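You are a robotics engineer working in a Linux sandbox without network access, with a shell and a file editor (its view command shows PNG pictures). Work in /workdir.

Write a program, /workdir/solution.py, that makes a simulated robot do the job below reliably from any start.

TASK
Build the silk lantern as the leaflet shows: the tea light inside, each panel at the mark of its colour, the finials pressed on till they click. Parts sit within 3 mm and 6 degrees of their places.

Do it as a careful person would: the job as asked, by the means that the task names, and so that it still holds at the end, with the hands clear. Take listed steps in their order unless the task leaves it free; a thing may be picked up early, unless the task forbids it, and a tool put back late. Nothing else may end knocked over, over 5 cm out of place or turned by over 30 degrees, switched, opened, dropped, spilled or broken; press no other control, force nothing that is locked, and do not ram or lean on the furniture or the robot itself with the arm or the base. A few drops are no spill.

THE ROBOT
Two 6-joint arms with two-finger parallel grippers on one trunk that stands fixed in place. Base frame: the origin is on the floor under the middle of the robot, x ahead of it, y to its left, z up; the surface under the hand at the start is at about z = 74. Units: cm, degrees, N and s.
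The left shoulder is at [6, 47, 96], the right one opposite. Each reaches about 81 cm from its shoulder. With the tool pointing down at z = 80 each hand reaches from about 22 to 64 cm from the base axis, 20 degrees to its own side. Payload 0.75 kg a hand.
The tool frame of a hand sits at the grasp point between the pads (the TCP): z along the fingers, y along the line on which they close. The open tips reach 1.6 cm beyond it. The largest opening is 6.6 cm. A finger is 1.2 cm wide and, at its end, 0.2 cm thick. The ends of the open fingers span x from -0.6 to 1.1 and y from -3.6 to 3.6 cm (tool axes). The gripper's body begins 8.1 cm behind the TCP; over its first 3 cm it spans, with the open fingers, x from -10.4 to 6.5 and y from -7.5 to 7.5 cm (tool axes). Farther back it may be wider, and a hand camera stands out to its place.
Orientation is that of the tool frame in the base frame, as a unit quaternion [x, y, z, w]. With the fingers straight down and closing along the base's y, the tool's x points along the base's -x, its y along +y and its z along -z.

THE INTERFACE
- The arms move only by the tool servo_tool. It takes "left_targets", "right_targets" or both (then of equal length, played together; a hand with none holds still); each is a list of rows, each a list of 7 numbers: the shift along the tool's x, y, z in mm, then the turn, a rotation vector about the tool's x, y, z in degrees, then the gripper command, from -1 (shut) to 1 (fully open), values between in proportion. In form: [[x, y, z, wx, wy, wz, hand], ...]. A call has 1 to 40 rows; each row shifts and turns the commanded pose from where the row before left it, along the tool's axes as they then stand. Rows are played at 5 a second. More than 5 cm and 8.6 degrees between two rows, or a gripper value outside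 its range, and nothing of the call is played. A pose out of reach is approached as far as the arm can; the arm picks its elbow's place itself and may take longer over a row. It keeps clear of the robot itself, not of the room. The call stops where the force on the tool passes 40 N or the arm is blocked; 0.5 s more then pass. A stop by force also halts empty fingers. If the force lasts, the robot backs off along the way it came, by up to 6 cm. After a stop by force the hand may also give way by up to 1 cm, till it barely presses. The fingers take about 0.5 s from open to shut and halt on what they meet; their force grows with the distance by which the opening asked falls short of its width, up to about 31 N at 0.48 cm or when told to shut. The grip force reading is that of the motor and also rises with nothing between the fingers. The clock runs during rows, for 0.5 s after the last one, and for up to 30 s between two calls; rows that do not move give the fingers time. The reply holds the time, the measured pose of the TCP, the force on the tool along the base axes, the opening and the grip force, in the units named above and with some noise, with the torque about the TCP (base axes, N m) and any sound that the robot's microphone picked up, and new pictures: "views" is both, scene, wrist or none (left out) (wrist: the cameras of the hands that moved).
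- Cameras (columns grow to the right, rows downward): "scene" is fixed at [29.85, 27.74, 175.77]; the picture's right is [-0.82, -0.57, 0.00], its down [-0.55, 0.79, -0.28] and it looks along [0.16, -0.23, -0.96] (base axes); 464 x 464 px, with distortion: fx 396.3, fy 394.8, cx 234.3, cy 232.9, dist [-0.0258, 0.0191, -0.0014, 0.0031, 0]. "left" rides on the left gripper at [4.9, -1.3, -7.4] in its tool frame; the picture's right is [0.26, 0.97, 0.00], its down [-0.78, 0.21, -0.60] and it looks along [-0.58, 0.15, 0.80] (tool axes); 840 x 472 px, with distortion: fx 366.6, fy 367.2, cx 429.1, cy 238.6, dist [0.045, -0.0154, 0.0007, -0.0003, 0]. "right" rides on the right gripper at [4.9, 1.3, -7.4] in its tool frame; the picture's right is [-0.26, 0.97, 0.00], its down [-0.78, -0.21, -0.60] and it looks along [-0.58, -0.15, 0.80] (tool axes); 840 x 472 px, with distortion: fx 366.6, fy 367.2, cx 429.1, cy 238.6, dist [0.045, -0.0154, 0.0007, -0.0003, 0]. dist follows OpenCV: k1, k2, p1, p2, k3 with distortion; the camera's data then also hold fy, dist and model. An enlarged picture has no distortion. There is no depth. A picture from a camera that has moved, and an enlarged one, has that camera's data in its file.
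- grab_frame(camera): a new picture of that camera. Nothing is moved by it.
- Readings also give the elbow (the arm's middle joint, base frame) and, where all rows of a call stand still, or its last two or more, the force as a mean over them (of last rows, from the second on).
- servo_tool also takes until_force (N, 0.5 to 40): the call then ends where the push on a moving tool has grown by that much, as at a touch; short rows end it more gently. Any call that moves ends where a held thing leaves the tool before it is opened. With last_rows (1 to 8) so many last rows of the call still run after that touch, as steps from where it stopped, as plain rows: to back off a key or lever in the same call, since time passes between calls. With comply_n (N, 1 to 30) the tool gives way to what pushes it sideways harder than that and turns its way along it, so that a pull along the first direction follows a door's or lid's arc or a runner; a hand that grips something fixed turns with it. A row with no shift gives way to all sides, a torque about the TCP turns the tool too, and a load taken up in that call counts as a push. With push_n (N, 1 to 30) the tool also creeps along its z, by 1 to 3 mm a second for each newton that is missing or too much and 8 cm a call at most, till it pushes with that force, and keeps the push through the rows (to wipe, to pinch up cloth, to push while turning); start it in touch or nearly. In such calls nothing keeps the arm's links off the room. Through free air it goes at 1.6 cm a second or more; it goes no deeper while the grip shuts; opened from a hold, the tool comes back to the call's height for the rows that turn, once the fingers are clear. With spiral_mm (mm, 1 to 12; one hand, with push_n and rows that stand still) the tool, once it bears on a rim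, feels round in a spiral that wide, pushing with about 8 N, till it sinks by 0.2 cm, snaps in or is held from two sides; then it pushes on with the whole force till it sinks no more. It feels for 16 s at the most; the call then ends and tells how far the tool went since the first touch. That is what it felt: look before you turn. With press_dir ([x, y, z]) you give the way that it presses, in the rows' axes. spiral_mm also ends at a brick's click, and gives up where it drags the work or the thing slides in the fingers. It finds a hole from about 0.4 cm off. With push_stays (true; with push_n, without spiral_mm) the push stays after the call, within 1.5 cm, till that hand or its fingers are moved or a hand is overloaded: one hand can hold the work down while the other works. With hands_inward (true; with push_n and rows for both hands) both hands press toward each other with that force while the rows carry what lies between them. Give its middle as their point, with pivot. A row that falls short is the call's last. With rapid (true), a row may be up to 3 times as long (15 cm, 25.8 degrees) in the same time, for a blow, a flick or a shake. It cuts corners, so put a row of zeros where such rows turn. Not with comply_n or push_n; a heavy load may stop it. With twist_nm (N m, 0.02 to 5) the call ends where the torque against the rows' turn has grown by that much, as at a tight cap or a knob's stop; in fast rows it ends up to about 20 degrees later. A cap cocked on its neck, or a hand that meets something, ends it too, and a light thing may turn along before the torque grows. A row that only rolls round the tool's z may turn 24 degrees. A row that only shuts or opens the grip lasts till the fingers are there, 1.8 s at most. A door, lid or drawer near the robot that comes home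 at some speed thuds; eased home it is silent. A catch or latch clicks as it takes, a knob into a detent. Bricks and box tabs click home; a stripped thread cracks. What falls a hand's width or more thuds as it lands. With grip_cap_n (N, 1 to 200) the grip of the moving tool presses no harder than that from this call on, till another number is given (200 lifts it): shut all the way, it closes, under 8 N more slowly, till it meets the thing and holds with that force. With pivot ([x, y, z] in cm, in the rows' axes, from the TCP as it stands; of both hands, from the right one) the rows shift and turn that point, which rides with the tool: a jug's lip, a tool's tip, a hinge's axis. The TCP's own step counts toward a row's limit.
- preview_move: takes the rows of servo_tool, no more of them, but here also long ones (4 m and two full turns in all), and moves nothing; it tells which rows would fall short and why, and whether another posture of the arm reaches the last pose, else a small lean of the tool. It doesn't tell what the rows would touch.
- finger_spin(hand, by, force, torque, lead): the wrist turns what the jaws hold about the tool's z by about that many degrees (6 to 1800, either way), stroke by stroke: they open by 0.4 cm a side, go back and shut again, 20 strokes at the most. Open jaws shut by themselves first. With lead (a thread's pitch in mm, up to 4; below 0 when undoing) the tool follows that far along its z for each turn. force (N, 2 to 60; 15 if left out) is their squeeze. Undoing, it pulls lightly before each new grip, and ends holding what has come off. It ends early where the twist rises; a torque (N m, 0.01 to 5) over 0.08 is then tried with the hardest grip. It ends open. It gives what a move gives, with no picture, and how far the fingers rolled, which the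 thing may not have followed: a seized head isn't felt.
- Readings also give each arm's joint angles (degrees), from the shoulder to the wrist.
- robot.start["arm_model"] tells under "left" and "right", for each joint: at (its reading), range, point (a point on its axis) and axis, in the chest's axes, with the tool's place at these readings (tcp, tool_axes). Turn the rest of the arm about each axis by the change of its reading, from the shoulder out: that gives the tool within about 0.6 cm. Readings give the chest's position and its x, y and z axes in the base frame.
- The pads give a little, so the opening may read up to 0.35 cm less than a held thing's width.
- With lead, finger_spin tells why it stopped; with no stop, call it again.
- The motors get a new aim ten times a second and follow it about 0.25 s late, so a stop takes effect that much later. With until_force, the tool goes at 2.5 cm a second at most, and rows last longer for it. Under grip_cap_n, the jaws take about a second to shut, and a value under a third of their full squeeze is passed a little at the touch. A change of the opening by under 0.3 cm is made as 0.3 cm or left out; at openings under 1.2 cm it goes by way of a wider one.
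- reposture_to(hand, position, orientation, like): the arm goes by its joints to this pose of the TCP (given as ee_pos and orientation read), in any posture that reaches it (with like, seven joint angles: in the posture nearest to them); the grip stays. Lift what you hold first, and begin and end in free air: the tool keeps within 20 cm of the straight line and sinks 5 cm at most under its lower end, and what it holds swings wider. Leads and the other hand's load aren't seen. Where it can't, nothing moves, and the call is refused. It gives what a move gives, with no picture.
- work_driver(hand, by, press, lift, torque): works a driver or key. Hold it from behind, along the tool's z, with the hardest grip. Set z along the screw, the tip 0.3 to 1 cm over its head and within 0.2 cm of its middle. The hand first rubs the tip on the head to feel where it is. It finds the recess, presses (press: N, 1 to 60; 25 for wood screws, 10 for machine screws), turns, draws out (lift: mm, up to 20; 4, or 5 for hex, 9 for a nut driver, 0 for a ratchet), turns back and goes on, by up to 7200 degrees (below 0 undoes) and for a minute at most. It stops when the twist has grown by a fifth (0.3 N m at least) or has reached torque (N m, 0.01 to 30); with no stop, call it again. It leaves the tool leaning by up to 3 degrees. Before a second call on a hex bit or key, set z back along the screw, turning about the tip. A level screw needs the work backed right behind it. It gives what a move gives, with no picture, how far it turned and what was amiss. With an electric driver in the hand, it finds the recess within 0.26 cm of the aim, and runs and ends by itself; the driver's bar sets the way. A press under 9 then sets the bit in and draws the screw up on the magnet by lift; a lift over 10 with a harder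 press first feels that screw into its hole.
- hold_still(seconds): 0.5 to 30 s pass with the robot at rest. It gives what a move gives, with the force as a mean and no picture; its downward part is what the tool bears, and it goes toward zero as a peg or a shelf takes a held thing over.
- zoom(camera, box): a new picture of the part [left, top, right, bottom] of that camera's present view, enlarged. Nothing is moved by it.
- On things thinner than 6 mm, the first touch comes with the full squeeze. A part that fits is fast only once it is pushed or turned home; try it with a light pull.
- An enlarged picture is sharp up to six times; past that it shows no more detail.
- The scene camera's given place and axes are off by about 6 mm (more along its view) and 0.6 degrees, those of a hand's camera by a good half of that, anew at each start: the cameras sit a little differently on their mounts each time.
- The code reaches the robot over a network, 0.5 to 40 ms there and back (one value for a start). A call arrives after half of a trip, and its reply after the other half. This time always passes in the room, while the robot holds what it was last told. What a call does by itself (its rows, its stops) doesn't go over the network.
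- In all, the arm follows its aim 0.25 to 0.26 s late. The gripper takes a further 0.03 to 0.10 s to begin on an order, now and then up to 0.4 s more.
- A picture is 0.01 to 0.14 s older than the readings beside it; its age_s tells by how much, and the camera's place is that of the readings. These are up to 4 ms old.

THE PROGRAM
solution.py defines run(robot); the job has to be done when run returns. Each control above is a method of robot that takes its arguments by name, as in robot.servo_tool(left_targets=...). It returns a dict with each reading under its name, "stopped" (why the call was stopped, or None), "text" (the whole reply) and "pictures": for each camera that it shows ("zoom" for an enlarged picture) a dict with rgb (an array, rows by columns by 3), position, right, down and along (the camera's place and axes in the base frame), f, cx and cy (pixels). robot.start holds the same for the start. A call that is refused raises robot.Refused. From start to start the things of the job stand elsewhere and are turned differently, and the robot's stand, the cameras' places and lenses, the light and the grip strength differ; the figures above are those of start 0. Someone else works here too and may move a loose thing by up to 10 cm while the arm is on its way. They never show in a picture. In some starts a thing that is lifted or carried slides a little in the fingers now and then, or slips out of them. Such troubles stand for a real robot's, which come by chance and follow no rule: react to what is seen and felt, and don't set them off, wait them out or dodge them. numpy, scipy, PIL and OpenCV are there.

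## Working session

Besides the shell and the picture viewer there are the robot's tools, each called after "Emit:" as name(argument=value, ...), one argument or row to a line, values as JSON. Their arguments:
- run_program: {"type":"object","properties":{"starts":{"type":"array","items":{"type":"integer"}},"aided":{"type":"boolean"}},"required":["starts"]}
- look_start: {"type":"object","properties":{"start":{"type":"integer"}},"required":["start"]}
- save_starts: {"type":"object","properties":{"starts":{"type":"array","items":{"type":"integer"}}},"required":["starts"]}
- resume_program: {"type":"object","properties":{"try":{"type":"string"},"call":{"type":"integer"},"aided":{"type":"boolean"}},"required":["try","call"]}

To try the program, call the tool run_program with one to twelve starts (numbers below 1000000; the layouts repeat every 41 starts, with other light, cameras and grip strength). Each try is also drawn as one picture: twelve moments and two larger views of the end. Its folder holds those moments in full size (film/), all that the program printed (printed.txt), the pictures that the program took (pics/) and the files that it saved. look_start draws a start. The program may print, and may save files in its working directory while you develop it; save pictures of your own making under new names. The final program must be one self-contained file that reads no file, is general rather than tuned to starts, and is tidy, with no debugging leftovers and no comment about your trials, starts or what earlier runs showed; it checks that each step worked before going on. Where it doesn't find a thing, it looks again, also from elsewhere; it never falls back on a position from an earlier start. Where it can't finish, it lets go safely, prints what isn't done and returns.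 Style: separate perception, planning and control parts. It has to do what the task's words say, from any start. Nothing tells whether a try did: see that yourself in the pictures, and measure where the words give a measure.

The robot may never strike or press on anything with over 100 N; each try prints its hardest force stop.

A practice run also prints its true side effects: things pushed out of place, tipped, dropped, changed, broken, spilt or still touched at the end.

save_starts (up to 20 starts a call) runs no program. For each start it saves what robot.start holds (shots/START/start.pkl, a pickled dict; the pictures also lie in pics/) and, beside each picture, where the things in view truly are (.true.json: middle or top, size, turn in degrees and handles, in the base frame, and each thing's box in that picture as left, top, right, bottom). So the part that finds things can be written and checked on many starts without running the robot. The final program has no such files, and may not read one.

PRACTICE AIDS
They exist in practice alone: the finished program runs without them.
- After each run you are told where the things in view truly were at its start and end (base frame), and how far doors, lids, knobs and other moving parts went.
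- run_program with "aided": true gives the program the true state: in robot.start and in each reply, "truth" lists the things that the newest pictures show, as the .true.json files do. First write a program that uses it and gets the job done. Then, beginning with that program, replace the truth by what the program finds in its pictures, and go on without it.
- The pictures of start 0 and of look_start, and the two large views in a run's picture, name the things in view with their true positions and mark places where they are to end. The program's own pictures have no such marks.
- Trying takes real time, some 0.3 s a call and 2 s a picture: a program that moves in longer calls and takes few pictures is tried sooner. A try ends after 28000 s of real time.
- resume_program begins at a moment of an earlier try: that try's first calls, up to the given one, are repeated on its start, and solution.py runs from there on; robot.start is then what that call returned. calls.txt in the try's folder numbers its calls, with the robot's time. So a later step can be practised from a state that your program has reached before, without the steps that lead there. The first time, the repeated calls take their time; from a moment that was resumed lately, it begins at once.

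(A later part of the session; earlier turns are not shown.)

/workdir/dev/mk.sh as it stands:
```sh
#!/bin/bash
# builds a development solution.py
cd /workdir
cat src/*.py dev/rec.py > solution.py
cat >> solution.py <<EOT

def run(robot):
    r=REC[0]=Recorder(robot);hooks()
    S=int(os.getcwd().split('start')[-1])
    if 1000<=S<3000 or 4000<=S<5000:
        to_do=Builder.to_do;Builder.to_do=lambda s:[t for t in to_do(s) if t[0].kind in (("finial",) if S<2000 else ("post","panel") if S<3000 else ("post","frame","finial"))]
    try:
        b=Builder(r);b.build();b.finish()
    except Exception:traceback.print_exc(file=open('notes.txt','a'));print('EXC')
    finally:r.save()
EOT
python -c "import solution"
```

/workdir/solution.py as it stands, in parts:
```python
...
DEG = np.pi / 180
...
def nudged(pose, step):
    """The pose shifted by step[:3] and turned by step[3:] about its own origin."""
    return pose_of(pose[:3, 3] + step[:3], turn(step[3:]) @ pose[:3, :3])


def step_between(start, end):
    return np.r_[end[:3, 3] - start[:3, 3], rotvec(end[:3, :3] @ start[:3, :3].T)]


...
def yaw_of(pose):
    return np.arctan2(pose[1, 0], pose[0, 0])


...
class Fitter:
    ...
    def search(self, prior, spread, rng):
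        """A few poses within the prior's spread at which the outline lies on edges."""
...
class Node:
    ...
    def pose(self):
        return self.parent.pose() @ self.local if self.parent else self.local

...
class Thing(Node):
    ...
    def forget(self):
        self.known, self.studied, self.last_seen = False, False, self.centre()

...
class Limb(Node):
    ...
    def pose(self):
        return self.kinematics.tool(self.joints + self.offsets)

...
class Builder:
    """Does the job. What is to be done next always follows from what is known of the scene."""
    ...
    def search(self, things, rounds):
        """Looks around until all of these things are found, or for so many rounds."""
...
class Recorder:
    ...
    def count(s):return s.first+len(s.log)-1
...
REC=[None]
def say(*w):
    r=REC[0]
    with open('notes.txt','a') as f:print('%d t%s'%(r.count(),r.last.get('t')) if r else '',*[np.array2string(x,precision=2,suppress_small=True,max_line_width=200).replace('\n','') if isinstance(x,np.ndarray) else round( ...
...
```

```bash
cd /workdir && cat src/h_task.py
```

```text
# =============================================================================
# Task
# =============================================================================

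class Builder:
    """Does the job. What is to be done next always follows from what is known of the scene."""

    def __init__(self, robot):
        self.scene = Scene(robot.start)
        self.eyes = Eyes(self.scene)
        self.planner = Planner(self.scene, self.eyes)
        self.arms = {limb: Arm(robot, self.scene, limb) for limb in self.scene.limbs.values()}
        self.views, self.watched_from, self.parked, self.sited, self.rack_moves = [], [], set(), {}, 0
        for limb, arm in self.arms.items():
            self.eyes.view(limb, robot.start["pictures"][limb.name])
        for arm in self.arms.values():
            arm.synchronise()

    def note(self, *words):
        pass

    # ---- Moving and looking ---------------------------------------------------------------------

    def other(self, limb):
        return next(each for each in self.arms if each is not limb)

    def apart(self, limb, goal):
        """Whether the other hand is well off to its own side of a pose."""
        return (goal - self.other(limb).tool.pose())[1, 3] * limb.kinematics.side > 22

    def go(self, limb, goal, watched=False):
        """Takes a hand to a pose by a clear way, once the other hand is aside."""
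        other = self.other(limb)
        if not (watched or self.apart(limb, goal)):
            self.park(other)
        self.parked.discard(limb)
        self.arms[limb].travel(self.planner.route(limb, goal, limb.gap))

    def park(self, limb):
        if limb not in self.parked:
            aside = pose_of((30, 44 * limb.kinematics.side, 102), DOWN)
            self.arms[limb].travel(self.planner.route(limb, aside, limb.gap))
            self.parked.add(limb)

    def snap(self, limb):
        self.views = [*self.views[-11:], self.eyes.view(limb, self.arms[limb].picture())]
        return self.views[-1]

    def look(self, limbs, *things):
        """Refines the poses of things from new pictures; one that is not there is forgotten."""
        views = [self.snap(limb) for limb in limbs]
        verdicts = [[self.eyes.track(view, thing) for thing in things] for view in views]
        for thing, seen in zip(things, zip(*verdicts)):
            if False in seen and True not in seen and not thing.settled:
                if self.scene.holder(thing):
                    thing.loosen(3 * thing.slack)
                    raise Trouble(f"the {thing.name} has moved in the fingers")
                thing.forget()
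                self.views = views
                raise Trouble(f"the {thing.name} is not where it was")

    def free_limbs(self):
        return [limb for limb in self.arms if not self.scene.held(limb)]

    def look_at(self, limb, points, weights):
        """Takes a picture of the weighted points from a new side, and tells how well each was seen."""
        tool = self.planner.viewpoint(limb, points, weights, self.views)[0]
        self.arms[limb].grip(Gripper.OPEN)
        with suppress(Trouble):
            self.go(limb, tool)
        self.snap(limb)
        return self.planner.sight(limb, tool[None], points)[0]

    def search(self, things, rounds):
        """Looks around until all of these things are found, or for so many rounds."""
        points = table_grid(2., TABLE + 3).reshape(-1, 3)
        prior = np.exp(-((points[:, 0] - 46) / 22) ** 4 - ((points[:, 1] + 2) / 44) ** 4)
        unseen, hunches = np.ones(len(points)), []
        for attempt in range(rounds):
            missing = [thing for thing in things if not thing.known]
            if not missing:
                break
            interest = prior * (1 - .9 * self.eyes.bare_table()[::4, ::4].ravel())
            for hunch in hunches:
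                interest += 10 * np.exp(-(norm((points - hunch)[:, :2], axis=1) / 2.5) ** 2) / np.sqrt(unseen + .01)
            for place in [thing.last_seen for thing in missing if thing.last_seen is not None]:
                interest += 10 * np.exp(-(norm((points - place)[:, :2], axis=1) / (8 + 3 * attempt)) ** 2)
            limbs = sorted(self.free_limbs(), key=lambda limb: limb in self.parked)
            for limb in limbs:
                own = interest / (1 + np.exp(-(points[:, 1] * limb.kinematics.side + 6) / 4))
                if len(limbs) == 1 or own @ unseen > .3 * interest @ unseen:
                    for _ in range(4 if len(missing) > 8 else 2):
                        unseen *= 1 - .65 * self.look_at(limb, points, own * unseen)
            hunches = []
            for shape in dict.fromkeys(thing.shape for thing in missing):
                hunches += self.eyes.find([thing for thing in missing if thing.shape is shape], self.views)
            self.note("search", attempt, [thing.name for thing in things if not thing.known], np.round(hunches))

    def study(self, thing):
        """Finds a small part anew from near by, since from afar it is not plain how it lies."""
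        centre, views = thing.centre(), []
        limb = min(self.free_limbs(), key=lambda limb: norm(limb.kinematics.shoulder - centre))
        thing.forget()
        eyes = [centre + 50 * EZ]
        for _ in range(3):
            stand = self.planner.outlook(limb, centre + .8 * np.eye(3), eyes, (17, 20, 24, 29), (45, 58, 71))
            if stand is not None:
                eyes.append((stand @ limb.camera.local)[:3, 3])
                self.arms[limb].grip(Gripper.OPEN)
                with suppress(Trouble):
                    self.go(limb, stand)
                    views.append(self.snap(limb))
        self.eyes.find([thing], views or self.views, thorough=True)
        thing.studied = thing.known
        self.note("STUDY", thing.name, centre, thing.known, thing.centre(), tilt_of(thing.pose()) / DEG, [(round(float(t.score), 2), round(tilt_of(t.pose) / DEG)) for t in self.eyes.trials[1][:5]], [(t["centre"], t["tilt"]) for t in truth_of(thing.name) if norm(t["centre"][:2] - centre[:2]) < 3][:1])

    # ---- Taking and letting go ------------------------------------------------------------------

    @contextmanager
    def closing_in(self, thing, limb, hold, opening):
        """Brings a hand to a pose at a thing, looking on the way. If the block fails, the hand draws back."""
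        arm, planned = self.arms[limb], thing.pose() @ hold
        self.planner.shun(planned)
        arm.grip(opening)
        self.go(limb, backed(planned, HOVER))
        try:
            for rise in (2., .7):
                self.look([limb], thing)
                drift = step_between(planned, thing.pose() @ hold)
                self.note("drift", drift[:3].round(2), (drift[3:] / DEG).round(1))
                if norm(drift[:3]) > 1.2 or norm(drift[3:]) > 12 * DEG:
                    raise Trouble(f"the {thing.name} lies otherwise than it seemed")
                if not arm.glide(limb.above(thing.pose() @ hold, rise), carry_on=rise < 1):
                    raise Trouble("the hand met something")
            arm.reach(thing.pose() @ hold)
            yield
        except Trouble:
            arm.grip(opening)
            arm.glide(backed(planned, HOVER))
            raise
        self.planner.setbacks.pop()

    def seize(self, thing, leg):
        limb, handling = leg.limb, HANDLING[thing.kind]
        with self.closing_in(thing, limb, leg.variant @ leg.grasp, handling.opening):
            self.arms[limb].grip(0, grip_cap_n=handling.squeeze)
            self.note("gap", limb.gap)
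            if not -.5 < limb.gap - handling.width < .35:
                thing.loosen(thing.slack)
                raise Trouble(f"the fingers missed the {thing.name}")

    def let_go(self, limb, opening):
        arm = self.arms[limb]
        arm.grip(opening)
        arm.glide(backed(limb.tool.pose(), HOVER), speed=6)
        self.views = []

    def take(self, thing, leg):
        """Lifts a part clear of where it lies. The fingers square it up as they shut."""
        limb, lift = leg.limb, self.planner.lift(thing)
        self.seize(thing, leg)
        thing.origin = thing.origin if thing.parent else thing.pose()
        local = inverse(limb.tool.pose()) @ thing.pose() @ leg.variant
        pads = pose_of((Gripper.PAD_MIDDLE, 0, Gripper.TIP - .7))
        squared = inverse(leg.grasp)
        error = step_between(pads, local @ inverse(squared) @ pads)
        self.note("held", np.r_[error[:3] * 10, error[3:] / DEG].round(1))
        local = nudged(pads, error * (1, 0, 1, 0, 1, 0)) @ inverse(pads) @ squared
        offset = (local - pads)[:3, 3]
        thing.put(limb.tool, local, doubt((.1, .03, .1), (1, 2, 1), offset), doubt((.3, .03, .4), (2, 8, 2), offset))
        self.views = []
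        self.arms[limb].glide(raised(limb.tool.pose(), lift + .5), speed=3)
        self.check_hold(thing, limb)

    def check_hold(self, thing, limb):
        if limb.gap < max(HANDLING[thing.kind].width - .5, .1):
            thing.forget()
            self.views = []
            raise Trouble(f"the {thing.name} has slipped out of the fingers")

    def drag(self, thing, leg, moves):
        """Takes hold of a thing and draws it over the table."""
        limb, arm = leg.limb, self.arms[leg.limb]
        self.seize(thing, leg)
        end, tools = moves[-1] @ limb.tool.pose(), raised(moves[[0, *range(len(moves)), -1]] @ limb.tool.pose(), .3)
        path = limb.joints_for(np.array([between(a, b, part) for a, b in zip(tools, tools[1:]) for part in (.5, 1)]))
        if not np.isnan(path).any() and arm.follow(path):
            arm.glide(end)

    def slide_base(self, leg, moves):
        base, limb = self.scene.base, leg.limb
        self.drag(base, leg, moves)
        offset = (leg.target - limb.tool.pose())[:3, 3] * (1, 1, 0)
        base.put(None, leg.target, doubt((.5, .5, .02), (.1, .1, 8), offset), base.slack)
        self.let_go(limb, Gripper.OPEN)
        self.look([limb], base)
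        self.note("slid", step_between(leg.target, base.pose()))

    def move_rack(self, handle, leg, moves):
        panels = self.planner.racked()[0]
        self.rack_moves += 1
        self.note("DRAW", handle.name, moves[-1][:3, 3])
        self.drag(handle, leg, moves)
        for panel in panels:
            panel.local = moves[-1] @ panel.local
            panel.loosen(panel.slack)
        self.let_go(leg.limb, HANDLING["panel"].opening)
        self.look([leg.limb], *panels)

    def site_base(self, kind):
        """Slides the base to where the arms reach it well in this step, unless it stands there already."""
        base = self.scene.base
        if kind not in self.sited or norm(step_between(self.sited[kind], base.pose()) * (1, 1, 1, 10, 10, 10)) > 2.5:
            jobs = [(thing, seat, 1 if thing.kind == kind else .5) for things in self.to_do()
                    for thing, seat in zip(things, self.seats(things)) if thing.known]
            for _ in range(2):
                plan = self.planner.sliding(jobs)
                if not plan:
                    break
                self.note("slide", plan[0].limb.name, plan[0].target[:2, 3], yaw_of(plan[0].target) / DEG, plan[0].cost)
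                self.slide_base(*plan)
            self.sited = {kind: base.pose()}

    def set_down(self, thing, leg):
        """Puts a held part on the table."""
        limb, arm = leg.limb, self.arms[leg.limb]
        self.go(limb, limb.above(leg.target @ inverse(thing.local), APPROACH))
        self.check_hold(thing, limb)
        self.look([limb], thing)
        arm.hover(thing, leg.target, APPROACH, .8)
        arm.reach(raised(leg.target, .1) @ inverse(thing.local))
        arm.stroke((thing.pose() - leg.target)[2, 3] + .3)
        thing.put(None, nudged(leg.target, step_between(leg.target, thing.pose()) * (1, 1, 0, 0, 0, 1)),
                  doubt((.2, .2, .1), (.2, .2, 3)), doubt((.4, .4, .1), (.2, .2, 5)))
        thing.studied = leg.target[2, 2] > .75
        self.let_go(limb, HANDLING[thing.kind].opening)

    # ---- Putting in -----------------------------------------------------------------------------

    def neighbours(self, thing, seat):
        """The posts between which a panel goes, or the frame onto which a finial goes."""
        near = {"panel": self.scene.posts, "finial": [self.scene.frame]}.get(thing.kind, ())
        return [each for each in near if self.scene.is_seated(each) and norm((each.local - seat)[:2, 3]) < 8]

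    def mouth(self, thing, seat):
        """The pose at which a part first meets the lantern."""
        pose, posts = raised(self.scene.base.pose() @ seat, HANDLING[thing.kind].entry), self.neighbours(thing, seat)
        if len(posts) < 2:
            return pose
        grooves = [carry(inverse(pose) @ post.pose(), [carry(quarter, (.9, 0, POST_HEIGHT * (post.pose()[2, 2] > 0)))
                                                       for quarter in QUARTERS]) for post in posts]
        a, b = (points[norm(points, axis=1).argmin()] for points in grooves)
        return pose @ flat_pose(*(a + b)[:2] / 2, 0, np.arctan((a - b)[1] / (a - b)[0]))

    def watch(self, thing, limbs, seat):
        """Measures a held part against its seat."""
        self.check_hold(thing, limbs[-1])
        self.look(limbs, self.scene.base, *self.neighbours(thing, seat), thing)

    def jostle(self, thing, seat):
        """After a touch, the lantern and the part in the fingers may lie a little otherwise."""
        self.scene.base.loosen(doubt((.08, .08, 0), (0, 0, .5)))
        for neighbour in self.neighbours(thing, seat):
            neighbour.loosen(.05 * neighbour.slack)
        thing.loosen(.05 * thing.slack)

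    def post_watch(self, thing, limb, seat):
        """Sets the free hand where its camera sees a part go in from a new side, if that can be done."""
        watcher, mouth = self.other(limb), self.mouth(thing, seat)
        tools = [raised(mouth, height) @ inverse(thing.local) for height in (0, 5, -HANDLING[thing.kind].entry)]
        rim = thing.shape.point[thing.shape.point[:, 2] < 2.5]
        stand = None if thing.kind == "light" else self.planner.outlook(
            watcher, carry(raised(mouth, 1.), rim[::len(rim) // 20]),
            [(tools[0] @ limb.camera.local)[:3, 3], *self.watched_from[-3:]],
            (19, 24, 30), (25, 38, 50), [(Gripper.boxes(limb.gap), tool) for tool in tools])
        if stand is None:
            self.park(watcher)
            return []
        self.note("watch", stand[:3, 3], stand[:3, 2])
        self.watched_from.append((stand @ watcher.camera.local)[:3, 3])
        if norm(stand - watcher.tool.pose()) > 1e-6:
            self.arms[watcher].grip(Gripper.OPEN)
            self.go(watcher, stand)
        return [watcher]

    def thread(self, thing, limbs, seat, by_feel):
        """One attempt to start a held part on its rods, in its grooves or in its recess."""
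        arm, handling = self.arms[limbs[-1]], HANDLING[thing.kind]
        arm.hover(thing, self.mouth(thing, seat), 1.3)
        self.watch(thing, limbs, seat)
        mouth = self.mouth(thing, seat)
        left = arm.home_in(thing, mouth, handling.play)
        free = arm.limb.force[2]
        for depth in (left + .15, .2, .2, .2, .2):
            arm.stroke(depth)
            error, resisted = step_between(mouth, thing.pose()), arm.limb.force[2] > free + 4.5
            self.note("thread", np.r_[error[:3] * 10, error[3:] / DEG].round(1), arm.limb.force, free)
            if resisted or error[2] < -.28:
                break
        self.jostle(thing, seat)
        depth = min(.9, handling.entry - .1)
        if error[2] < (-.38 if resisted else -.28):
            arm.stroke(max(depth + error[2], .05))
        elif by_feel:
            arm.feel_around()
            self.jostle(thing, seat)
        else:
            return False
        self.watch(thing, limbs, seat)
        error = step_between(self.mouth(thing, seat), thing.pose())
        self.note("entered", np.r_[error[:3] * 10, error[3:] / DEG].round(1), arm.limb.force)
        upright = norm(error[3:5]) < max(3 * DEG, .27 / thing.shape.radius)
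        return error[2] < -.55 * depth and norm(error[:2]) < .3 and upright

    def lower(self, thing, limbs, seat):
        """Lowers a started part onto its seat, and tells whether it has got there."""
        arm, entry = self.arms[limbs[-1]], HANDLING[thing.kind].entry
        for _ in range(3):
            goal = raised(self.mouth(thing, seat), -entry)
            height = (thing.pose() - goal)[2, 3]
            for k, rest in enumerate(np.linspace(height, .5, 1 + int((height + .5) / 1.8))[1:]):
                arm.glide(raised(goal, rest) @ inverse(thing.local), speed=3, carry_on=k > 0, until_force=25)
                error = step_between(raised(goal, rest), thing.pose())
                self.note("down", np.r_[error[:3] * 10, error[3:] / DEG].round(1), arm.limb.force)
                if error[2] > .8:
                    break
            free = arm.limb.force[2]
            for _ in range(6):
                height = (thing.pose() - goal)[2, 3]
                if height < -.15 or arm.limb.force[2] > free + 6:
                    break
                arm.stroke(np.clip(height, .2, .5))
            self.jostle(thing, seat)
            self.watch(thing, limbs, seat)
            error = step_between(self.scene.base.pose() @ seat, thing.pose())
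            self.note("lowered", np.r_[error[:3] * 10, error[3:] / DEG].round(1), arm.limb.force)
            if error[2] < (.55 if thing.kind == "finial" else .2):
                return True
            arm.ease_off()
        return False

    def insert(self, thing, limbs, seat, by_feel):
        """One attempt to bring a held part onto its seat. If it fails, the part is lifted clear again."""
        arm, seated = self.arms[limbs[-1]], False
        self.scene.clicked = False
        try:
            seated = self.thread(thing, limbs, seat, by_feel) and self.lower(thing, limbs, seat)
            if seated and thing.kind == "finial":
                arm.press(22, 16)
            elif seated:
                arm.ease_off()
        except Trouble:
            if not self.scene.clicked:
                raise
        finally:
            if not (seated or self.scene.clicked):
                depth = (self.mouth(thing, seat) - thing.pose())[2, 3]
                arm.glide(raised(arm.limb.tool.pose(), depth + APPROACH), speed=3)
        return seated or self.scene.clicked

    def put_in(self, thing, limb, seat):
        """Takes a held part to its seat and lets go of it there."""
        handling = HANDLING[thing.kind]
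        self.planner.shun(self.scene.base.pose() @ seat @ inverse(thing.local))
        for _ in range(3):
            limbs = [*self.post_watch(thing, limb, seat), limb]
            for height in dict.fromkeys(np.round((self.planner.headroom(thing) - handling.entry, APPROACH), 1)):
                self.go(limb, limb.above(self.mouth(thing, seat) @ inverse(thing.local), height), watched=True)
                self.watch(thing, limbs, seat)
            if any(self.insert(thing, limbs, seat, attempt > 0 and thing.kind != "panel") for attempt in range(3)):
                break
        else:
            raise Trouble(f"the {thing.name} does not go in")
        self.planner.setbacks.pop()
        self.watched_from = []
        thing.insertions += 1
        self.jostle(thing, seat)
        self.eyes.seat(thing, seat)
        self.let_go(limb, handling.opening)
        thing.clicked, thing.settled = self.scene.clicked, self.scene.clicked or thing.insertions > 2
        self.look(limbs, self.scene.base, *self.neighbours(thing, seat), thing)
        self.note("RESULT", self.scene.clicked, thing.name, np.array(self.scene.offset(thing, seat)) / (.1, .1, DEG), [(t["centre"], t["yaw"], t["tilt"]) for t in truth_of(thing.name) if norm(t["centre"][:2] - thing.centre()[:2]) < 3][:1])

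    def press_home(self, finial):
        """Presses on the top of a finial with the shut finger tips till it clicks."""
        limb, hold = self.planner.pressing(finial)
        arm = self.arms[limb]
        self.scene.clicked = False
        finial.presses += 1
        try:
            with self.closing_in(finial, limb, hold, 0):
                arm.press(22 + 2 * finial.presses, 30)
                self.jostle(finial, finial.local)
                self.note("PRESSED", self.scene.clicked, limb.name, tilt_of(hold) / DEG)
                if not self.scene.clicked:
                    raise Trouble("the finial has not clicked")
            self.let_go(limb, 0)
        finally:
            finial.clicked, finial.settled = self.scene.clicked, self.scene.clicked or finial.settled

    # ---- The leaflet ----------------------------------------------------------------------------

    def advance(self, things, seat):
        """Carries one of several like parts to a seat, or to a stop on the way there."""
        scene, plans = self.scene, []
        for thing in [thing for thing in things if thing.parent] or things:
            with suppress(Trouble):
                plans.append((self.planner.carrying(thing, [scene.base.pose() @ seat]), thing))
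        if not plans:
            self.sited = {}
            self.planner.bad_sites.append(scene.base.pose())
            raise Trouble(f"no way to bring a {things[0].name} to its place")
        leg, thing = min(plans, key=lambda plan: plan[0].cost)
        self.note("PLAN", thing.name, thing.centre(), leg.limb.name, "tilt", np.arcsin(leg.grasp[0, 2]) / -DEG, leg.grasp[:3, 3], leg.goal, leg.cost)
        if not scene.holder(thing):
            self.take(thing, leg)
            leg = self.planner.carrying(thing, [scene.base.pose() @ seat])
        if leg.goal is None:
            self.set_down(thing, leg)
        else:
            self.put_in(thing, leg.limb, inverse(scene.base.pose()) @ leg.target)

    def to_do(self):
        """The parts that are not in place, step by step as the leaflet names them."""
        loose = [thing for thing in self.scene.things if not self.scene.is_seated(thing)
                 or thing.kind == "finial" and not thing.clicked and thing.presses < 3]
        return [step for kind in STEPS[1:] if (step := [thing for thing in loose if thing.kind == kind])]

    def seats(self, things):
        """The seats for some like parts: a panel's is at its mark, and of the others the farthest come first."""
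        scene, kind = self.scene, things[0].kind
        if kind != "panel":
            return sorted(scene.free_seats(kind), key=lambda seat: -(scene.base.pose() @ seat)[:2, 3] @ (1, 1))
        colours = self.eyes.mark_colours()
        return [SEATS[kind][colours.index(panel.name.split()[0])] for panel in things if colours]

    def step(self, things):
        """Does the next bit of a step of the leaflet."""
        scene, kind = self.scene, things[0].kind
        for thing in scene.things:
            thing.settled |= STEPS.index(thing.kind) < STEPS.index(kind) and scene.is_seated(thing)
        holding = [thing for thing in things if scene.holder(thing)]
        for thing in holding:
            self.check_hold(thing, scene.holder(thing))
        self.search([scene.base] + ([] if holding else things), 4)
        if kind == "finial" and scene.base.known and not holding and any(map(scene.is_seated, things)):
            return self.press_home(next(filter(scene.is_seated, things)))
        things = [thing for thing in things if thing.known and not scene.is_seated(thing)]
        if not (scene.base.known and things):
            raise Trouble(f"the {kind if scene.base.known else 'base'} is not to be found")
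        if kind == "panel":
            racked, _, drawn = self.planner.racked()
            things = [panel for panel in things if panel.parent][:1] or [racked[-1 if drawn > 2 else 0]]
        if not self.seats(things):
            self.inspect()
            raise Trouble("the colours of the marks are in doubt")
        if not holding:
            drawing = self.rack_moves < 6 and self.planner.drawing()
            if drawing and kind == "panel":
                return self.move_rack(*drawing)
            self.site_base(kind)
            for thing in things:
                if thing.shape.round and not thing.studied:
                    return self.study(thing)
        return self.advance(things, self.seats(things)[0])

    def inspect(self):
        """Looks the lantern over from both sides."""
        scene = self.scene
        points = carry(scene.base.pose(), [seat[:3, 3] for kind in ("panel", "finial") for seat in SEATS[kind]])
        for limb in self.free_limbs():
            self.look_at(limb, points, np.ones(len(points)))
            for thing in (scene.base, *filter(scene.is_seated, scene.things)):
                self.eyes.track(self.views[-1], thing)

    def build(self):
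        """Works till all is in place or too much has gone wrong."""
        scene, troubles = self.scene, 0
        with suppress(Trouble):
            self.search([scene.base, scene.frame, *scene.panels.values(), scene.light, *scene.posts, *scene.finials], 4)
        for _ in range(90):
            self.note("CHECKPOINT")
            if not self.to_do() or troubles > 14:
                break
            before = sum(map(len, self.to_do()))
            try:
                self.step(self.to_do()[0])
                if not self.to_do():
                    self.inspect()
            except (Trouble, np.linalg.LinAlgError) as trouble:
                print(f"Trouble: {trouble}")
                self.note("TROUBLE", trouble)
                troubles += 1
            if sum(map(len, self.to_do())) < before:
                troubles = 0

    def empty_hand(self, limb):
        """Puts what a hand holds on the table, or a panel back in the rack. If need be it is lowered where it is."""
        for _ in range(4):
            with suppress(Trouble):
                for thing in self.scene.held(limb):
                    places = [thing.origin] if thing.kind == "panel" else self.planner.stops(thing)
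                    self.set_down(thing, self.planner.carrying(thing, places))
        for thing in self.scene.held(limb):
            height = carry(thing.pose(), thing.shape.point)[:, 2].min() - TABLE
            self.arms[limb].glide(raised(limb.tool.pose(), -height), speed=2, until_force=12)
            thing.forget()
            self.let_go(limb, HANDLING[thing.kind].opening)

    def finish(self):
        """Lets go of what is still held, takes the hands away and tells what is not done."""
        for action, limb in itertools.product((self.empty_hand, self.park), self.arms):
            with suppress(Trouble):
                action(limb)
        left = [f"{thing.name} ({'no click heard' if self.scene.is_seated(thing) else 'not in place'})"
                for thing in self.scene.things if thing is not self.scene.base
                and not (self.scene.is_seated(thing) and (thing.clicked or thing.kind != "finial"))]
        print("Not done: " + ", ".join(left) if left else "The lantern is built.")


def run(robot):
    builder = Builder(robot)
    try:
        builder.build()
    except Exception as error:
        print(f"Giving up: {error!r}")
    builder.finish()
```

```bash
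cd /workdir && cat src/d_scene.py src/g_control.py
```

```text
def doubt(shift, angle, offset=(0, 0, 0)):
    """The covariance of a pose that lies at `offset` from a point known to so many cm and degrees."""
    root = lever(offset) * np.r_[np.broadcast_to(shift, 3), np.broadcast_to(angle, 3) * DEG]
    return root @ root.T


class Node:
    """A pose that the filter estimates, relative to its parent or else to the robot's base."""

    def __init__(self, scene):
        self.scene, self.parent, self.local = scene, None, np.eye(4)
        self.block = slice(6 * len(scene.nodes), 6 * len(scene.nodes) + 6)
        scene.nodes.append(self)
        scene.covariance = np.pad(scene.covariance, (0, 6))

    def pose(self):
        return self.parent.pose() @ self.local if self.parent else self.local

    def jacobian(self):
        """The step of the pose for a step of the filter's state."""
        if self.parent:
            rotation = self.parent.pose()[:3, :3]
            jacobian = lever(rotation @ self.local[:3, 3]) @ self.parent.jacobian()
        else:
            rotation, jacobian = np.eye(3), np.zeros((6, len(self.scene.covariance)))
        jacobian[:, self.block] = both_axes(rotation)
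        return jacobian

    def correct(self, step):
        self.local = nudged(self.local, step)

    def fade(self, keep):
        self.scene.covariance[self.block] *= keep
        self.scene.covariance[:, self.block] *= keep

    def loosen(self, spread):
        self.scene.covariance[self.block, self.block] += spread

    def reset(self, parent, local, spread):
        self.parent, self.local = parent, local
        self.fade(0)
        self.loosen(spread)


class Thing(Node):
    """A part of the lantern. Its slack is how far it may shift without being lost from sight.

    It is settled once it has clicked home or further parts have been built onto it.
    """

    def __init__(self, scene, name, kind, shape):
        super().__init__(scene)
        self.name, self.kind, self.shape = name, kind, shape
        self.known = self.studied = self.settled = self.clicked = False
        self.slack = self.last_seen = self.seat = self.origin = None
        self.insertions = self.presses = 0

    def put(self, parent, local, spread, slack):
        """Enters a pose. A round thing's turn about its own axis is left alone."""
        keep = np.eye(6)
        keep[3:, 3:] -= self.shape.round * np.outer(local[:3, 2], local[:3, 2])
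        self.reset(parent, local, keep @ spread @ keep)
        self.known, self.slack = True, keep @ slack @ keep

    def forget(self):
        self.known, self.studied, self.last_seen = False, False, self.centre()

    def centre(self):
        return carry(self.pose(), self.shape.middle)


class Limb(Node):
    """An arm's readings and their errors: an offset in each joint, a little flex, the camera's mount."""

    OFFSETS = np.array([1., .7, .7, 2.2, 1.5, 3.]) * DEG
    FLEX = doubt(.08, .2)

    def __init__(self, scene, name, start):
        super().__init__(scene)
        self.name, self.kinematics = name, Kinematics(name)
        self.offsets, self.joints = np.zeros(6), None
        self.loosen(np.diag(self.OFFSETS ** 2))
        self.tool, self.camera, self.fingers = Node(scene), Node(scene), Node(scene)
        self.tool.reset(self, np.eye(4), self.FLEX)
        self.fingers.reset(self.tool, np.eye(4), doubt(.03, .1))
        picture = start["pictures"][name]
        axes = Rotation.from_matrix(np.array([picture[axis] for axis in ("right", "down", "along")]).T)
        mount = inverse(self.read_pose(start)) @ pose_of(picture["position"], axes.as_matrix())
        self.camera.reset(self.tool, mount, doubt(.35, .3))
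        self.read(start)

    def read_pose(self, reply):
        return pose_of(reply[self.name + "_ee_pos"],
                       Rotation.from_quat(reply[self.name + "_orientation"]).as_matrix())

    def read(self, reply):
        """Takes the joint angles from a reply; they and the pose are both rounded, so both are used."""
        rough = self.kinematics.from_readings(reply[self.name + "_joint angles"])
        pose, jacobian = self.kinematics.chain(rough)
        weights = np.diag(doubt(.005, .04)) ** -.5
        self.assume(rough + np.linalg.lstsq(
            np.vstack([jacobian * weights[:, None], np.eye(6) / (.03 * DEG)]),
            np.r_[step_between(pose, self.read_pose(reply)) * weights, np.zeros(6)], rcond=None)[0])
        self.gap = reply[self.name + "_finger_gap"]
        self.force = np.array(reply.get(self.name + "_mean force", reply[self.name + "_wrist_force"]))

    def assume(self, joints):
        """The farther the joints go, the less is known of the flex."""
        if self.joints is not None:
            keep = np.exp(-np.abs(joints - self.joints) @ [1, 1, 1, .5, .5, .3] / (60 * DEG))
            self.tool.local = between(np.eye(4), self.tool.local, keep)
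            self.tool.fade(keep)
            self.tool.loosen(self.FLEX * (1 - keep ** 2))
        self.joints = joints

    def pose(self):
        return self.kinematics.tool(self.joints + self.offsets)

    def jacobian(self):
        jacobian = np.zeros((6, len(self.scene.covariance)))
        jacobian[:, self.block] = self.kinematics.chain(self.joints + self.offsets)[1]
        return jacobian

    def correct(self, step):
        self.offsets = self.offsets + step

    def joints_for(self, poses):
        """The joint readings at which the tool truly has these poses."""
        return self.kinematics.solve(poses @ inverse(self.tool.local)) - self.offsets

    def bearings(self, tool=None):
        """The level directions away from the shoulder and around it at a tool pose, and the distance."""
        away = ((self.tool.pose() if tool is None else tool)[:3, 3] - self.kinematics.shoulder) * (1, 1, 0)
        return away / norm(away), np.cross(EZ, away) / norm(away), norm(away)

    def above(self, tool, height):
        """A pose over another and a little outward, from which shoulder and elbow both go down to it."""
        return shifted(tool, EZ * height + self.bearings(tool)[0] * (.08 + .08 * min(height, 2.5)))

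    def tool_at(self, joints):
        return self.kinematics.tool(joints + self.offsets) @ self.tool.local

    def camera_at(self, joints):
        return self.tool_at(joints) @ self.camera.local


class Scene:
    """A Kalman filter over the errors of both arms and the poses of all things."""

    def __init__(self, start):
        self.nodes, self.covariance, self.clicked = [], np.zeros((0, 0)), False
        self.limbs = {name: Limb(self, name, start) for name in ("left", "right")}
        post, finial = post_shape(), finial_shape()
        self.base = Thing(self, "base", "base", base_shape())
        self.light = Thing(self, "tea light", "light", light_shape())
        self.posts = [Thing(self, "post", "post", post) for _ in range(4)]
        self.panels = {colour: Thing(self, colour + " panel", "panel", panel_shape(colour))
                       for colour in COLOURS}
        self.frame = Thing(self, "top frame", "frame", frame_shape())
        self.finials = [Thing(self, "finial", "finial", finial) for _ in range(4)]
        self.things = [node for node in self.nodes if isinstance(node, Thing)]
        self.rails = []

    def read(self, reply):
        for limb in self.limbs.values():
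            limb.read(reply)
        self.clicked |= any(sound in str(reply.get("heard")) for sound in ("snap", "click"))

    @contextmanager
    def supposing(self):
        """Whatever is learnt within this block is forgotten after it."""
        covariance, states = self.covariance.copy(), [dict(vars(node)) for node in self.nodes]
        yield
        self.covariance = covariance
        for node, state in zip(self.nodes, states):
            vars(node).update(state)

    def known(self):
        return [thing for thing in self.things if thing.known and (thing.parent is not self.base or self.base.known)]

    def held(self, limb):
        return [thing for thing in self.known() if thing.parent is limb.tool]

    def holder(self, thing):
        return next((limb for limb in self.limbs.values() if thing.known and thing.parent is limb.tool), None)

    def offset(self, thing, seat):
        """How far a part on the base is beside a seat, above it and turned against it."""
        steps = np.array([step_between(seat, thing.local @ turned) for turned in thing.shape.symmetries])
        step = steps[norm(steps[:, 3:], axis=1).argmin()]
        return norm(step[:2]), step[2], norm(step[3:5] if thing.shape.round else step[3:])

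    def sits(self, thing, seat):
        """A part that is home is guided from the sides and cannot sink, so its height tells the most."""
        allowed = (2, 2, np.pi) if thing.settled else (.55, .33, 5.5 * DEG)
        return thing.known and thing.parent is self.base and np.all(np.less(self.offset(thing, seat), allowed))

    def is_seated(self, thing):
        return any(self.sits(thing, seat) for seat in SEATS.get(thing.kind, ()))

    def free_seats(self, kind):
        return [seat for seat in SEATS[kind]
                if not any(self.sits(thing, seat) for thing in self.things if thing.kind == kind)]

    def relative(self, camera, node):
        """A node's pose in a camera's frame, and its Jacobian."""
        eye, pose = camera.pose(), node.pose()
        jacobian = node.jacobian() - lever(pose[:3, 3] - eye[:3, 3]) @ camera.jacobian()
        return inverse(eye) @ pose, both_axes(eye[:3, :3].T) @ jacobian

    def expect(self, camera, node):
        pose, jacobian = self.relative(camera, node)
        return pose, jacobian @ self.covariance @ jacobian.T

    def leeway(self, camera, node, movers):
        """The doubt that is added to a node's pose if some things may have shifted."""
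        jacobian = self.relative(camera, node)[1]
        return sum(jacobian[:, each.block] @ each.slack @ jacobian[:, each.block].T for each in movers)

    def surprise(self, camera, node, fit):
        """Chi-square of a fit against what was expected."""
        pose, spread = self.expect(camera, node)
        away = step_between(pose, fit.pose)
        return away @ np.linalg.solve(np.eye(6) + fit.information @ spread, fit.information) @ away

    def absorb(self, camera, node, fit):
        total = np.zeros(len(self.covariance))
        for _ in range(3):
            pose, jacobian = self.relative(camera, node)
            across = self.covariance @ jacobian.T
            gain = across @ np.linalg.inv(np.eye(6) + fit.information @ jacobian @ across)
            step = gain @ (fit.information @ (step_between(pose, fit.pose) + jacobian @ total) + fit.pull)
            for each in self.nodes:
                each.correct((step - total)[each.block])
            total = step
        self.covariance -= gain @ fit.information @ across.T
        self.covariance = (self.covariance + self.covariance.T) / 2

    def solids(self, but=()):
        """The boxes and poses of all known things and of both hands. A settled part is taken to be on its seat."""
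        solids = [(thing.shape.boxes, self.base.pose() @ thing.seat if thing.settled else thing.pose())
                  for thing in self.known() if thing not in but]
        solids += [(RAILS.boxes, pose) for pose in self.rails]
        return solids + [(Gripper.boxes(limb.gap), limb.tool.pose())
                         for limb in self.limbs.values() if limb not in but]


# =============================================================================
# Control
# =============================================================================

class Arm:
    """Moves one arm. Each joint is commanded ahead of its goal by what its friction holds back."""

    # How far the command leads each joint while that moves down and while it moves up.
    LEADS = np.array([[-.18, -2.3, -.6, -.07, -.27, -.1], [.18, 0, .3, .07, .2, .1]]) * DEG
    WAIST_SLACK = .06 * DEG

    def __init__(self, robot, scene, limb):
        self.robot, self.scene, self.limb = robot, scene, limb
        self.leads, self.senses = self.LEADS.copy(), np.zeros(6, int)
        self.opening, self.command = Gripper.OPEN, limb.joints
        self.adrift = False

    def call(self, control, **arguments):
        try:
            reply = control(**arguments)
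        except self.robot.Refused as refusal:
            raise Trouble(f"a move was refused: {refusal}") from None
        self.scene.read(reply)
        return reply

    def synchronise(self):
        """Makes the robot's commanded pose a known one. Close to the robot's body that has to wait."""
        kinematics, self.command, self.adrift = self.limb.kinematics, self.limb.joints, True
        pose = kinematics.tool(self.command)
        with suppress(Trouble):
            self.call(self.robot.reposture_to, hand=self.limb.name, position=pose[:3, 3].tolist(),
                      orientation=Rotation.from_matrix(pose[:3, :3]).as_quat().tolist(),
                      like=kinematics.to_readings(self.command).tolist())
            self.adrift = False

    def lead(self, joints):
        lead = self.leads[self.senses, range(6)]
        reach = norm(self.limb.kinematics.wrist(self.limb.kinematics.tool(joints))[:2])
        lead[1] -= (reach - 50) * (.045, .015)[self.senses[1]] * DEG
        return lead

    def play(self, commands, **options):
        """Sends joint commands as rows. The reply to the last call is returned."""
        kinematics, steps = self.limb.kinematics, []
        for before, after in zip([self.command, *commands], commands):
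            size = np.abs(step_between(kinematics.tool(before), kinematics.tool(after)))
            count = 1 + int(max(norm(size[:3]) / 4.7, norm(size[3:]) / (8.2 * DEG)))
            steps += list(np.linspace(before, after, count + 1)[1:])
        for first in range(0, len(steps), 40):
            batch = steps[first:first + 40]
            poses = [kinematics.tool(joints) for joints in (self.command, *batch)]
            moves = [inverse(before) @ after for before, after in zip(poses, poses[1:])]
            rows = [np.r_[10 * move[:3, 3], rotvec(move[:3, :3]) / DEG, 2 * self.opening / Gripper.OPEN - 1]
                    for move in moves]
            targets = {self.limb.name + "_targets": np.round(rows, 7).tolist()}
            reply = self.call(self.robot.servo_tool, **targets, **options)
            self.command = batch[-1]
            if (reply["stopped"] or any("out of reach" in name for name in reply)
                    or np.abs(self.command - self.limb.joints).max() > 15 * DEG):
                self.synchronise()
                return {**reply, "stopped": reply["stopped"] or "fell short"}
        return reply

    def follow(self, path, carry_on=False, **options):
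        """Takes the joints along a path, one posture a row. False if the move was stopped.

        To carry on is to keep the present lead in every joint that does not turn back.
        """
        before = turning_points = self.limb.joints
        commands, bias = [], carry_on * (self.command - before - self.lead(before))
        for joints in path:
            ahead = (joints - turning_points) * (2 * self.senses - 1)
            reverse = ahead < -.05 * DEG
            self.senses = np.where(reverse, 1 - self.senses, self.senses)
            turning_points = np.where(reverse | (ahead > 0), joints, turning_points)
            bias = np.where(reverse, 0, bias)
            commands.append(joints + self.lead(joints) + bias)
        if self.play(commands, **options)["stopped"]:
            return False
        error = self.command - self.limb.joints - self.lead(self.limb.joints)
        if np.abs(error - bias).max() > 1.2 * DEG:  # dev
            self.note("LAG", error / DEG, bias / DEG, self.limb.force)
        if np.abs(error - bias).max() > 3.5 * DEG:
            self.synchronise()
            return False
        moved = (self.limb.joints - before) * (2 * self.senses - 1) > .15 * DEG
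        error = .6 * np.clip(error, -.6 * DEG, .6 * DEG) * moved
        self.leads[self.senses, range(6)] += error
        self.leads[1 - self.senses, range(6)] += error / 2
        return True

    @staticmethod
    def eased(seconds):
        """The parts of a move that are done after each row, with a soft start and end."""
        count = max(1, int(np.ceil(5 * seconds)))
        times = np.arange(1, count + 1) / count
        return (times + 3 * times * times * (3 - 2 * times)) / 4

    def travel(self, postures, speed=13.):
        """Goes through joint postures, pausing at each of them."""
        path, here = [], self.limb.joints
        for posture in postures:
            step = step_between(self.limb.tool_at(here), self.limb.tool_at(posture))
            seconds = .4 + max(norm(step[:3]) / speed, np.abs(posture - here).max() / (30 * DEG))
            path += [here + part * (posture - here) for part in self.eased(seconds)] + [posture]
            here = posture
        if not self.follow(path):
            raise Trouble("the arm met something on its way")
        if self.adrift:
            self.synchronise()

    def glide(self, goal, speed=4., **options):
        """Moves the tool in a straight line. False if the move was stopped."""
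        start = self.limb.tool.pose()
        step = step_between(start, goal)
        parts = self.eased(.2 + (norm(step[:3]) + 10 * norm(step[3:])) / speed)
        path = self.limb.joints_for(np.array([nudged(start, part * step) for part in parts]))
        if np.isnan(path).any():
            raise Trouble("out of reach")
        return self.follow(path, **options)

    def shift(self, shift, rows=1, **options):
        """Shifts the command without turning it."""
        kinematics = self.limb.kinematics
        start = kinematics.tool(self.command)
        path = kinematics.solve(np.array([shifted(start, shift * (k + 1) / rows) for k in range(rows)]))
        if np.isnan(path).any():
            raise Trouble("out of reach")
        return not self.play(path, **options)["stopped"]

    def hover(self, node, goal, *heights):
        """Takes what rides with the tool through some heights over a pose."""
        tool = goal @ inverse(node.pose()) @ self.limb.tool.pose()
        for k, height in enumerate(heights):
            if not self.glide(self.limb.above(tool, height), carry_on=k > 0):
                raise Trouble("the hand met something")

    def home_in(self, node, goal, tolerance):
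        """Lowers what rides with the tool to just over a pose, by small shifts that close the gap.

        The elbow's friction turns a shift outward into a drop inward, so the way leads inward only.
        """
        limb, restarts = self.limb, 0
        for count in range(80):
            outward, sideways, reach = limb.bearings()
            error = step_between(node.pose(), goal)
            out, side, height = error[:3] @ outward, error[:3] @ sideways, -error[2]
            allowed = tolerance * (1 + restarts / 4 + max(count - 25, 0) / 40)
            aligned = np.hypot(out, side) < allowed
            self.note("home", np.r_[out * 10, side * 10, height * 10, error[3:] / DEG].round(1))
            if aligned and -.1 < height < .22:
                return height
            give = .7 * max((limb.kinematics.wrist(limb.tool.pose())[2]) / reach, 0)
            if height < .08 or out > .8 * allowed + give * (height - .15) or norm(error[3:]) > (1 + restarts / 3) * DEG:
                restarts += 1
                self.hover(node, goal, 2.5, 1.3)
                continue
            descent = np.clip(height - (.12 if aligned else .35) + 2 * min(out, 0), 0, .25)
            slack = max(self.WAIST_SLACK - np.sign(side) * (self.command - limb.joints)[0], 0) * reach
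            self.shift(outward * np.clip(.7 * out, -.12, give * descent) - EZ * descent
                       + sideways * (.8 * side + np.sign(side) * slack * (abs(side) > allowed / 2)))
        raise Trouble("the hand does not settle")

    def reach(self, goal):
        """Lowers the tool from just over a pose onto it, or till it touches; it need not hit the pose exactly."""
        least = np.inf
        for _ in range(6):
            error, least = step_between(self.limb.tool.pose(), goal)[:3], min(least, self.limb.force[2])
            self.note("reach", (error * 10).round(1), self.limb.force)
            if error[2] > -.08 or self.limb.force[2] > max(least + 6, 9):
                return
            outward = self.limb.bearings()[0]
            error -= outward * (max(error @ outward, 0) + .3 * min(error @ outward, 0))
            if not self.shift(error * (.8, .8, .8 if error[2] > -.3 else .55), 2):
                raise Trouble("the hand met something")

    def stroke(self, depth, speed=1., **options):
        """Moves the command straight down, and tells how far the tool has followed."""
        start = self.limb.tool.pose()
        self.shift(-EZ * depth, 1 + int(abs(depth) / speed * 5), **options)
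        return (start - self.limb.tool.pose())[2, 3]

    def feel_around(self):
        """Feels in a small spiral for where the held part goes down, under a light push."""
        down = -self.limb.kinematics.tool(self.command)[2, :3]
        if not self.play([self.command] * 3, push_n=8, spiral_mm=5, press_dir=down.tolist())["stopped"]:
            self.synchronise()

    def press(self, force, steps):
        """Pushes down till a click is heard, and eases off again.

        Only a straight push snaps a part home, and the joints' friction adds a push to the side.
        So the hand rocks inward and outward as far as the part gives.
        """
        start, sense, rocked = self.limb.tool.pose(), -1, 0
        outward, sideways, _ = self.limb.bearings()
        for _ in range(steps):
            drift = (self.limb.tool.pose() - start)[:3, 3]
            self.note("press", np.r_[drift @ outward, drift @ sideways, drift[2], rocked] * 10, np.r_[self.limb.force @ outward, self.limb.force @ sideways, self.limb.force[2]], self.scene.clicked)
            if self.scene.clicked or norm(drift) > .8:
                break
            if sense * (drift @ outward + .04) > .08 or sense * rocked > 1.5 or -sense * self.limb.force @ outward > 17:
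                sense = -sense
            rocked += .2 * sense
            down = np.clip((force - self.limb.force[2]) / 10, -.2, .3)
            if not self.shift(.2 * sense * outward - .6 * (drift @ sideways) * sideways - down * EZ, 2):
                break
        self.ease_off()

    def ease_off(self):
        self.glide(self.limb.tool.pose())

    def note(self, *words):
        pass

    def grip(self, opening, **options):
        self.opening = opening
        self.play([self.command] * 2, **options)

    def picture(self):
        return self.play([self.command], views="wrist")["pictures"][self.limb.name]
```

```bash
cd /workdir && for r in runs/036_* runs/038_*; do rm -rf $r/raw_*.png $r/fit_*.jpg $r/pics; done; df -h . | tail -1
bash dev/mk.sh && cat >> solution.py <<'EOT'

_step=Builder.step
def step(s,things):
    sc=s.scene;tag=(things[0].kind,len(things))
    done=s.__dict__.setdefault('lost_at',set())
    if tag in (('post',2),('panel',4),('panel',2),('frame',1),('finial',4),('finial',2)) and tag not in done and sc.base.known and not any(map(sc.holder,things)):
        done.add(tag);ref=sc.base.pose();rng=np.random.default_rng(REC[0].count())
        a=rng.uniform(0,6.3);sc.base.local=nudged(ref,np.r_[8*np.cos(a),8*np.sin(a),0,0,0,rng.uniform(-.4,.4)]);sc.base.forget();s.views=[]
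        say('LOSE',tag,ref[:2,3],yaw_of(ref)/DEG)
        s.search([sc.base],4)
        d=step_between(ref,sc.base.pose())
        say('REFOUND',tag,sc.base.known,d[:2],d[5]/DEG,[round(float(t.score),2) for t in s.eyes.trials[1]])
    return _step(s,things)
Builder.step=step
EOT
python -c "import solution"
```

```text
/dev/vda        252G   55G   27G  67% /
```

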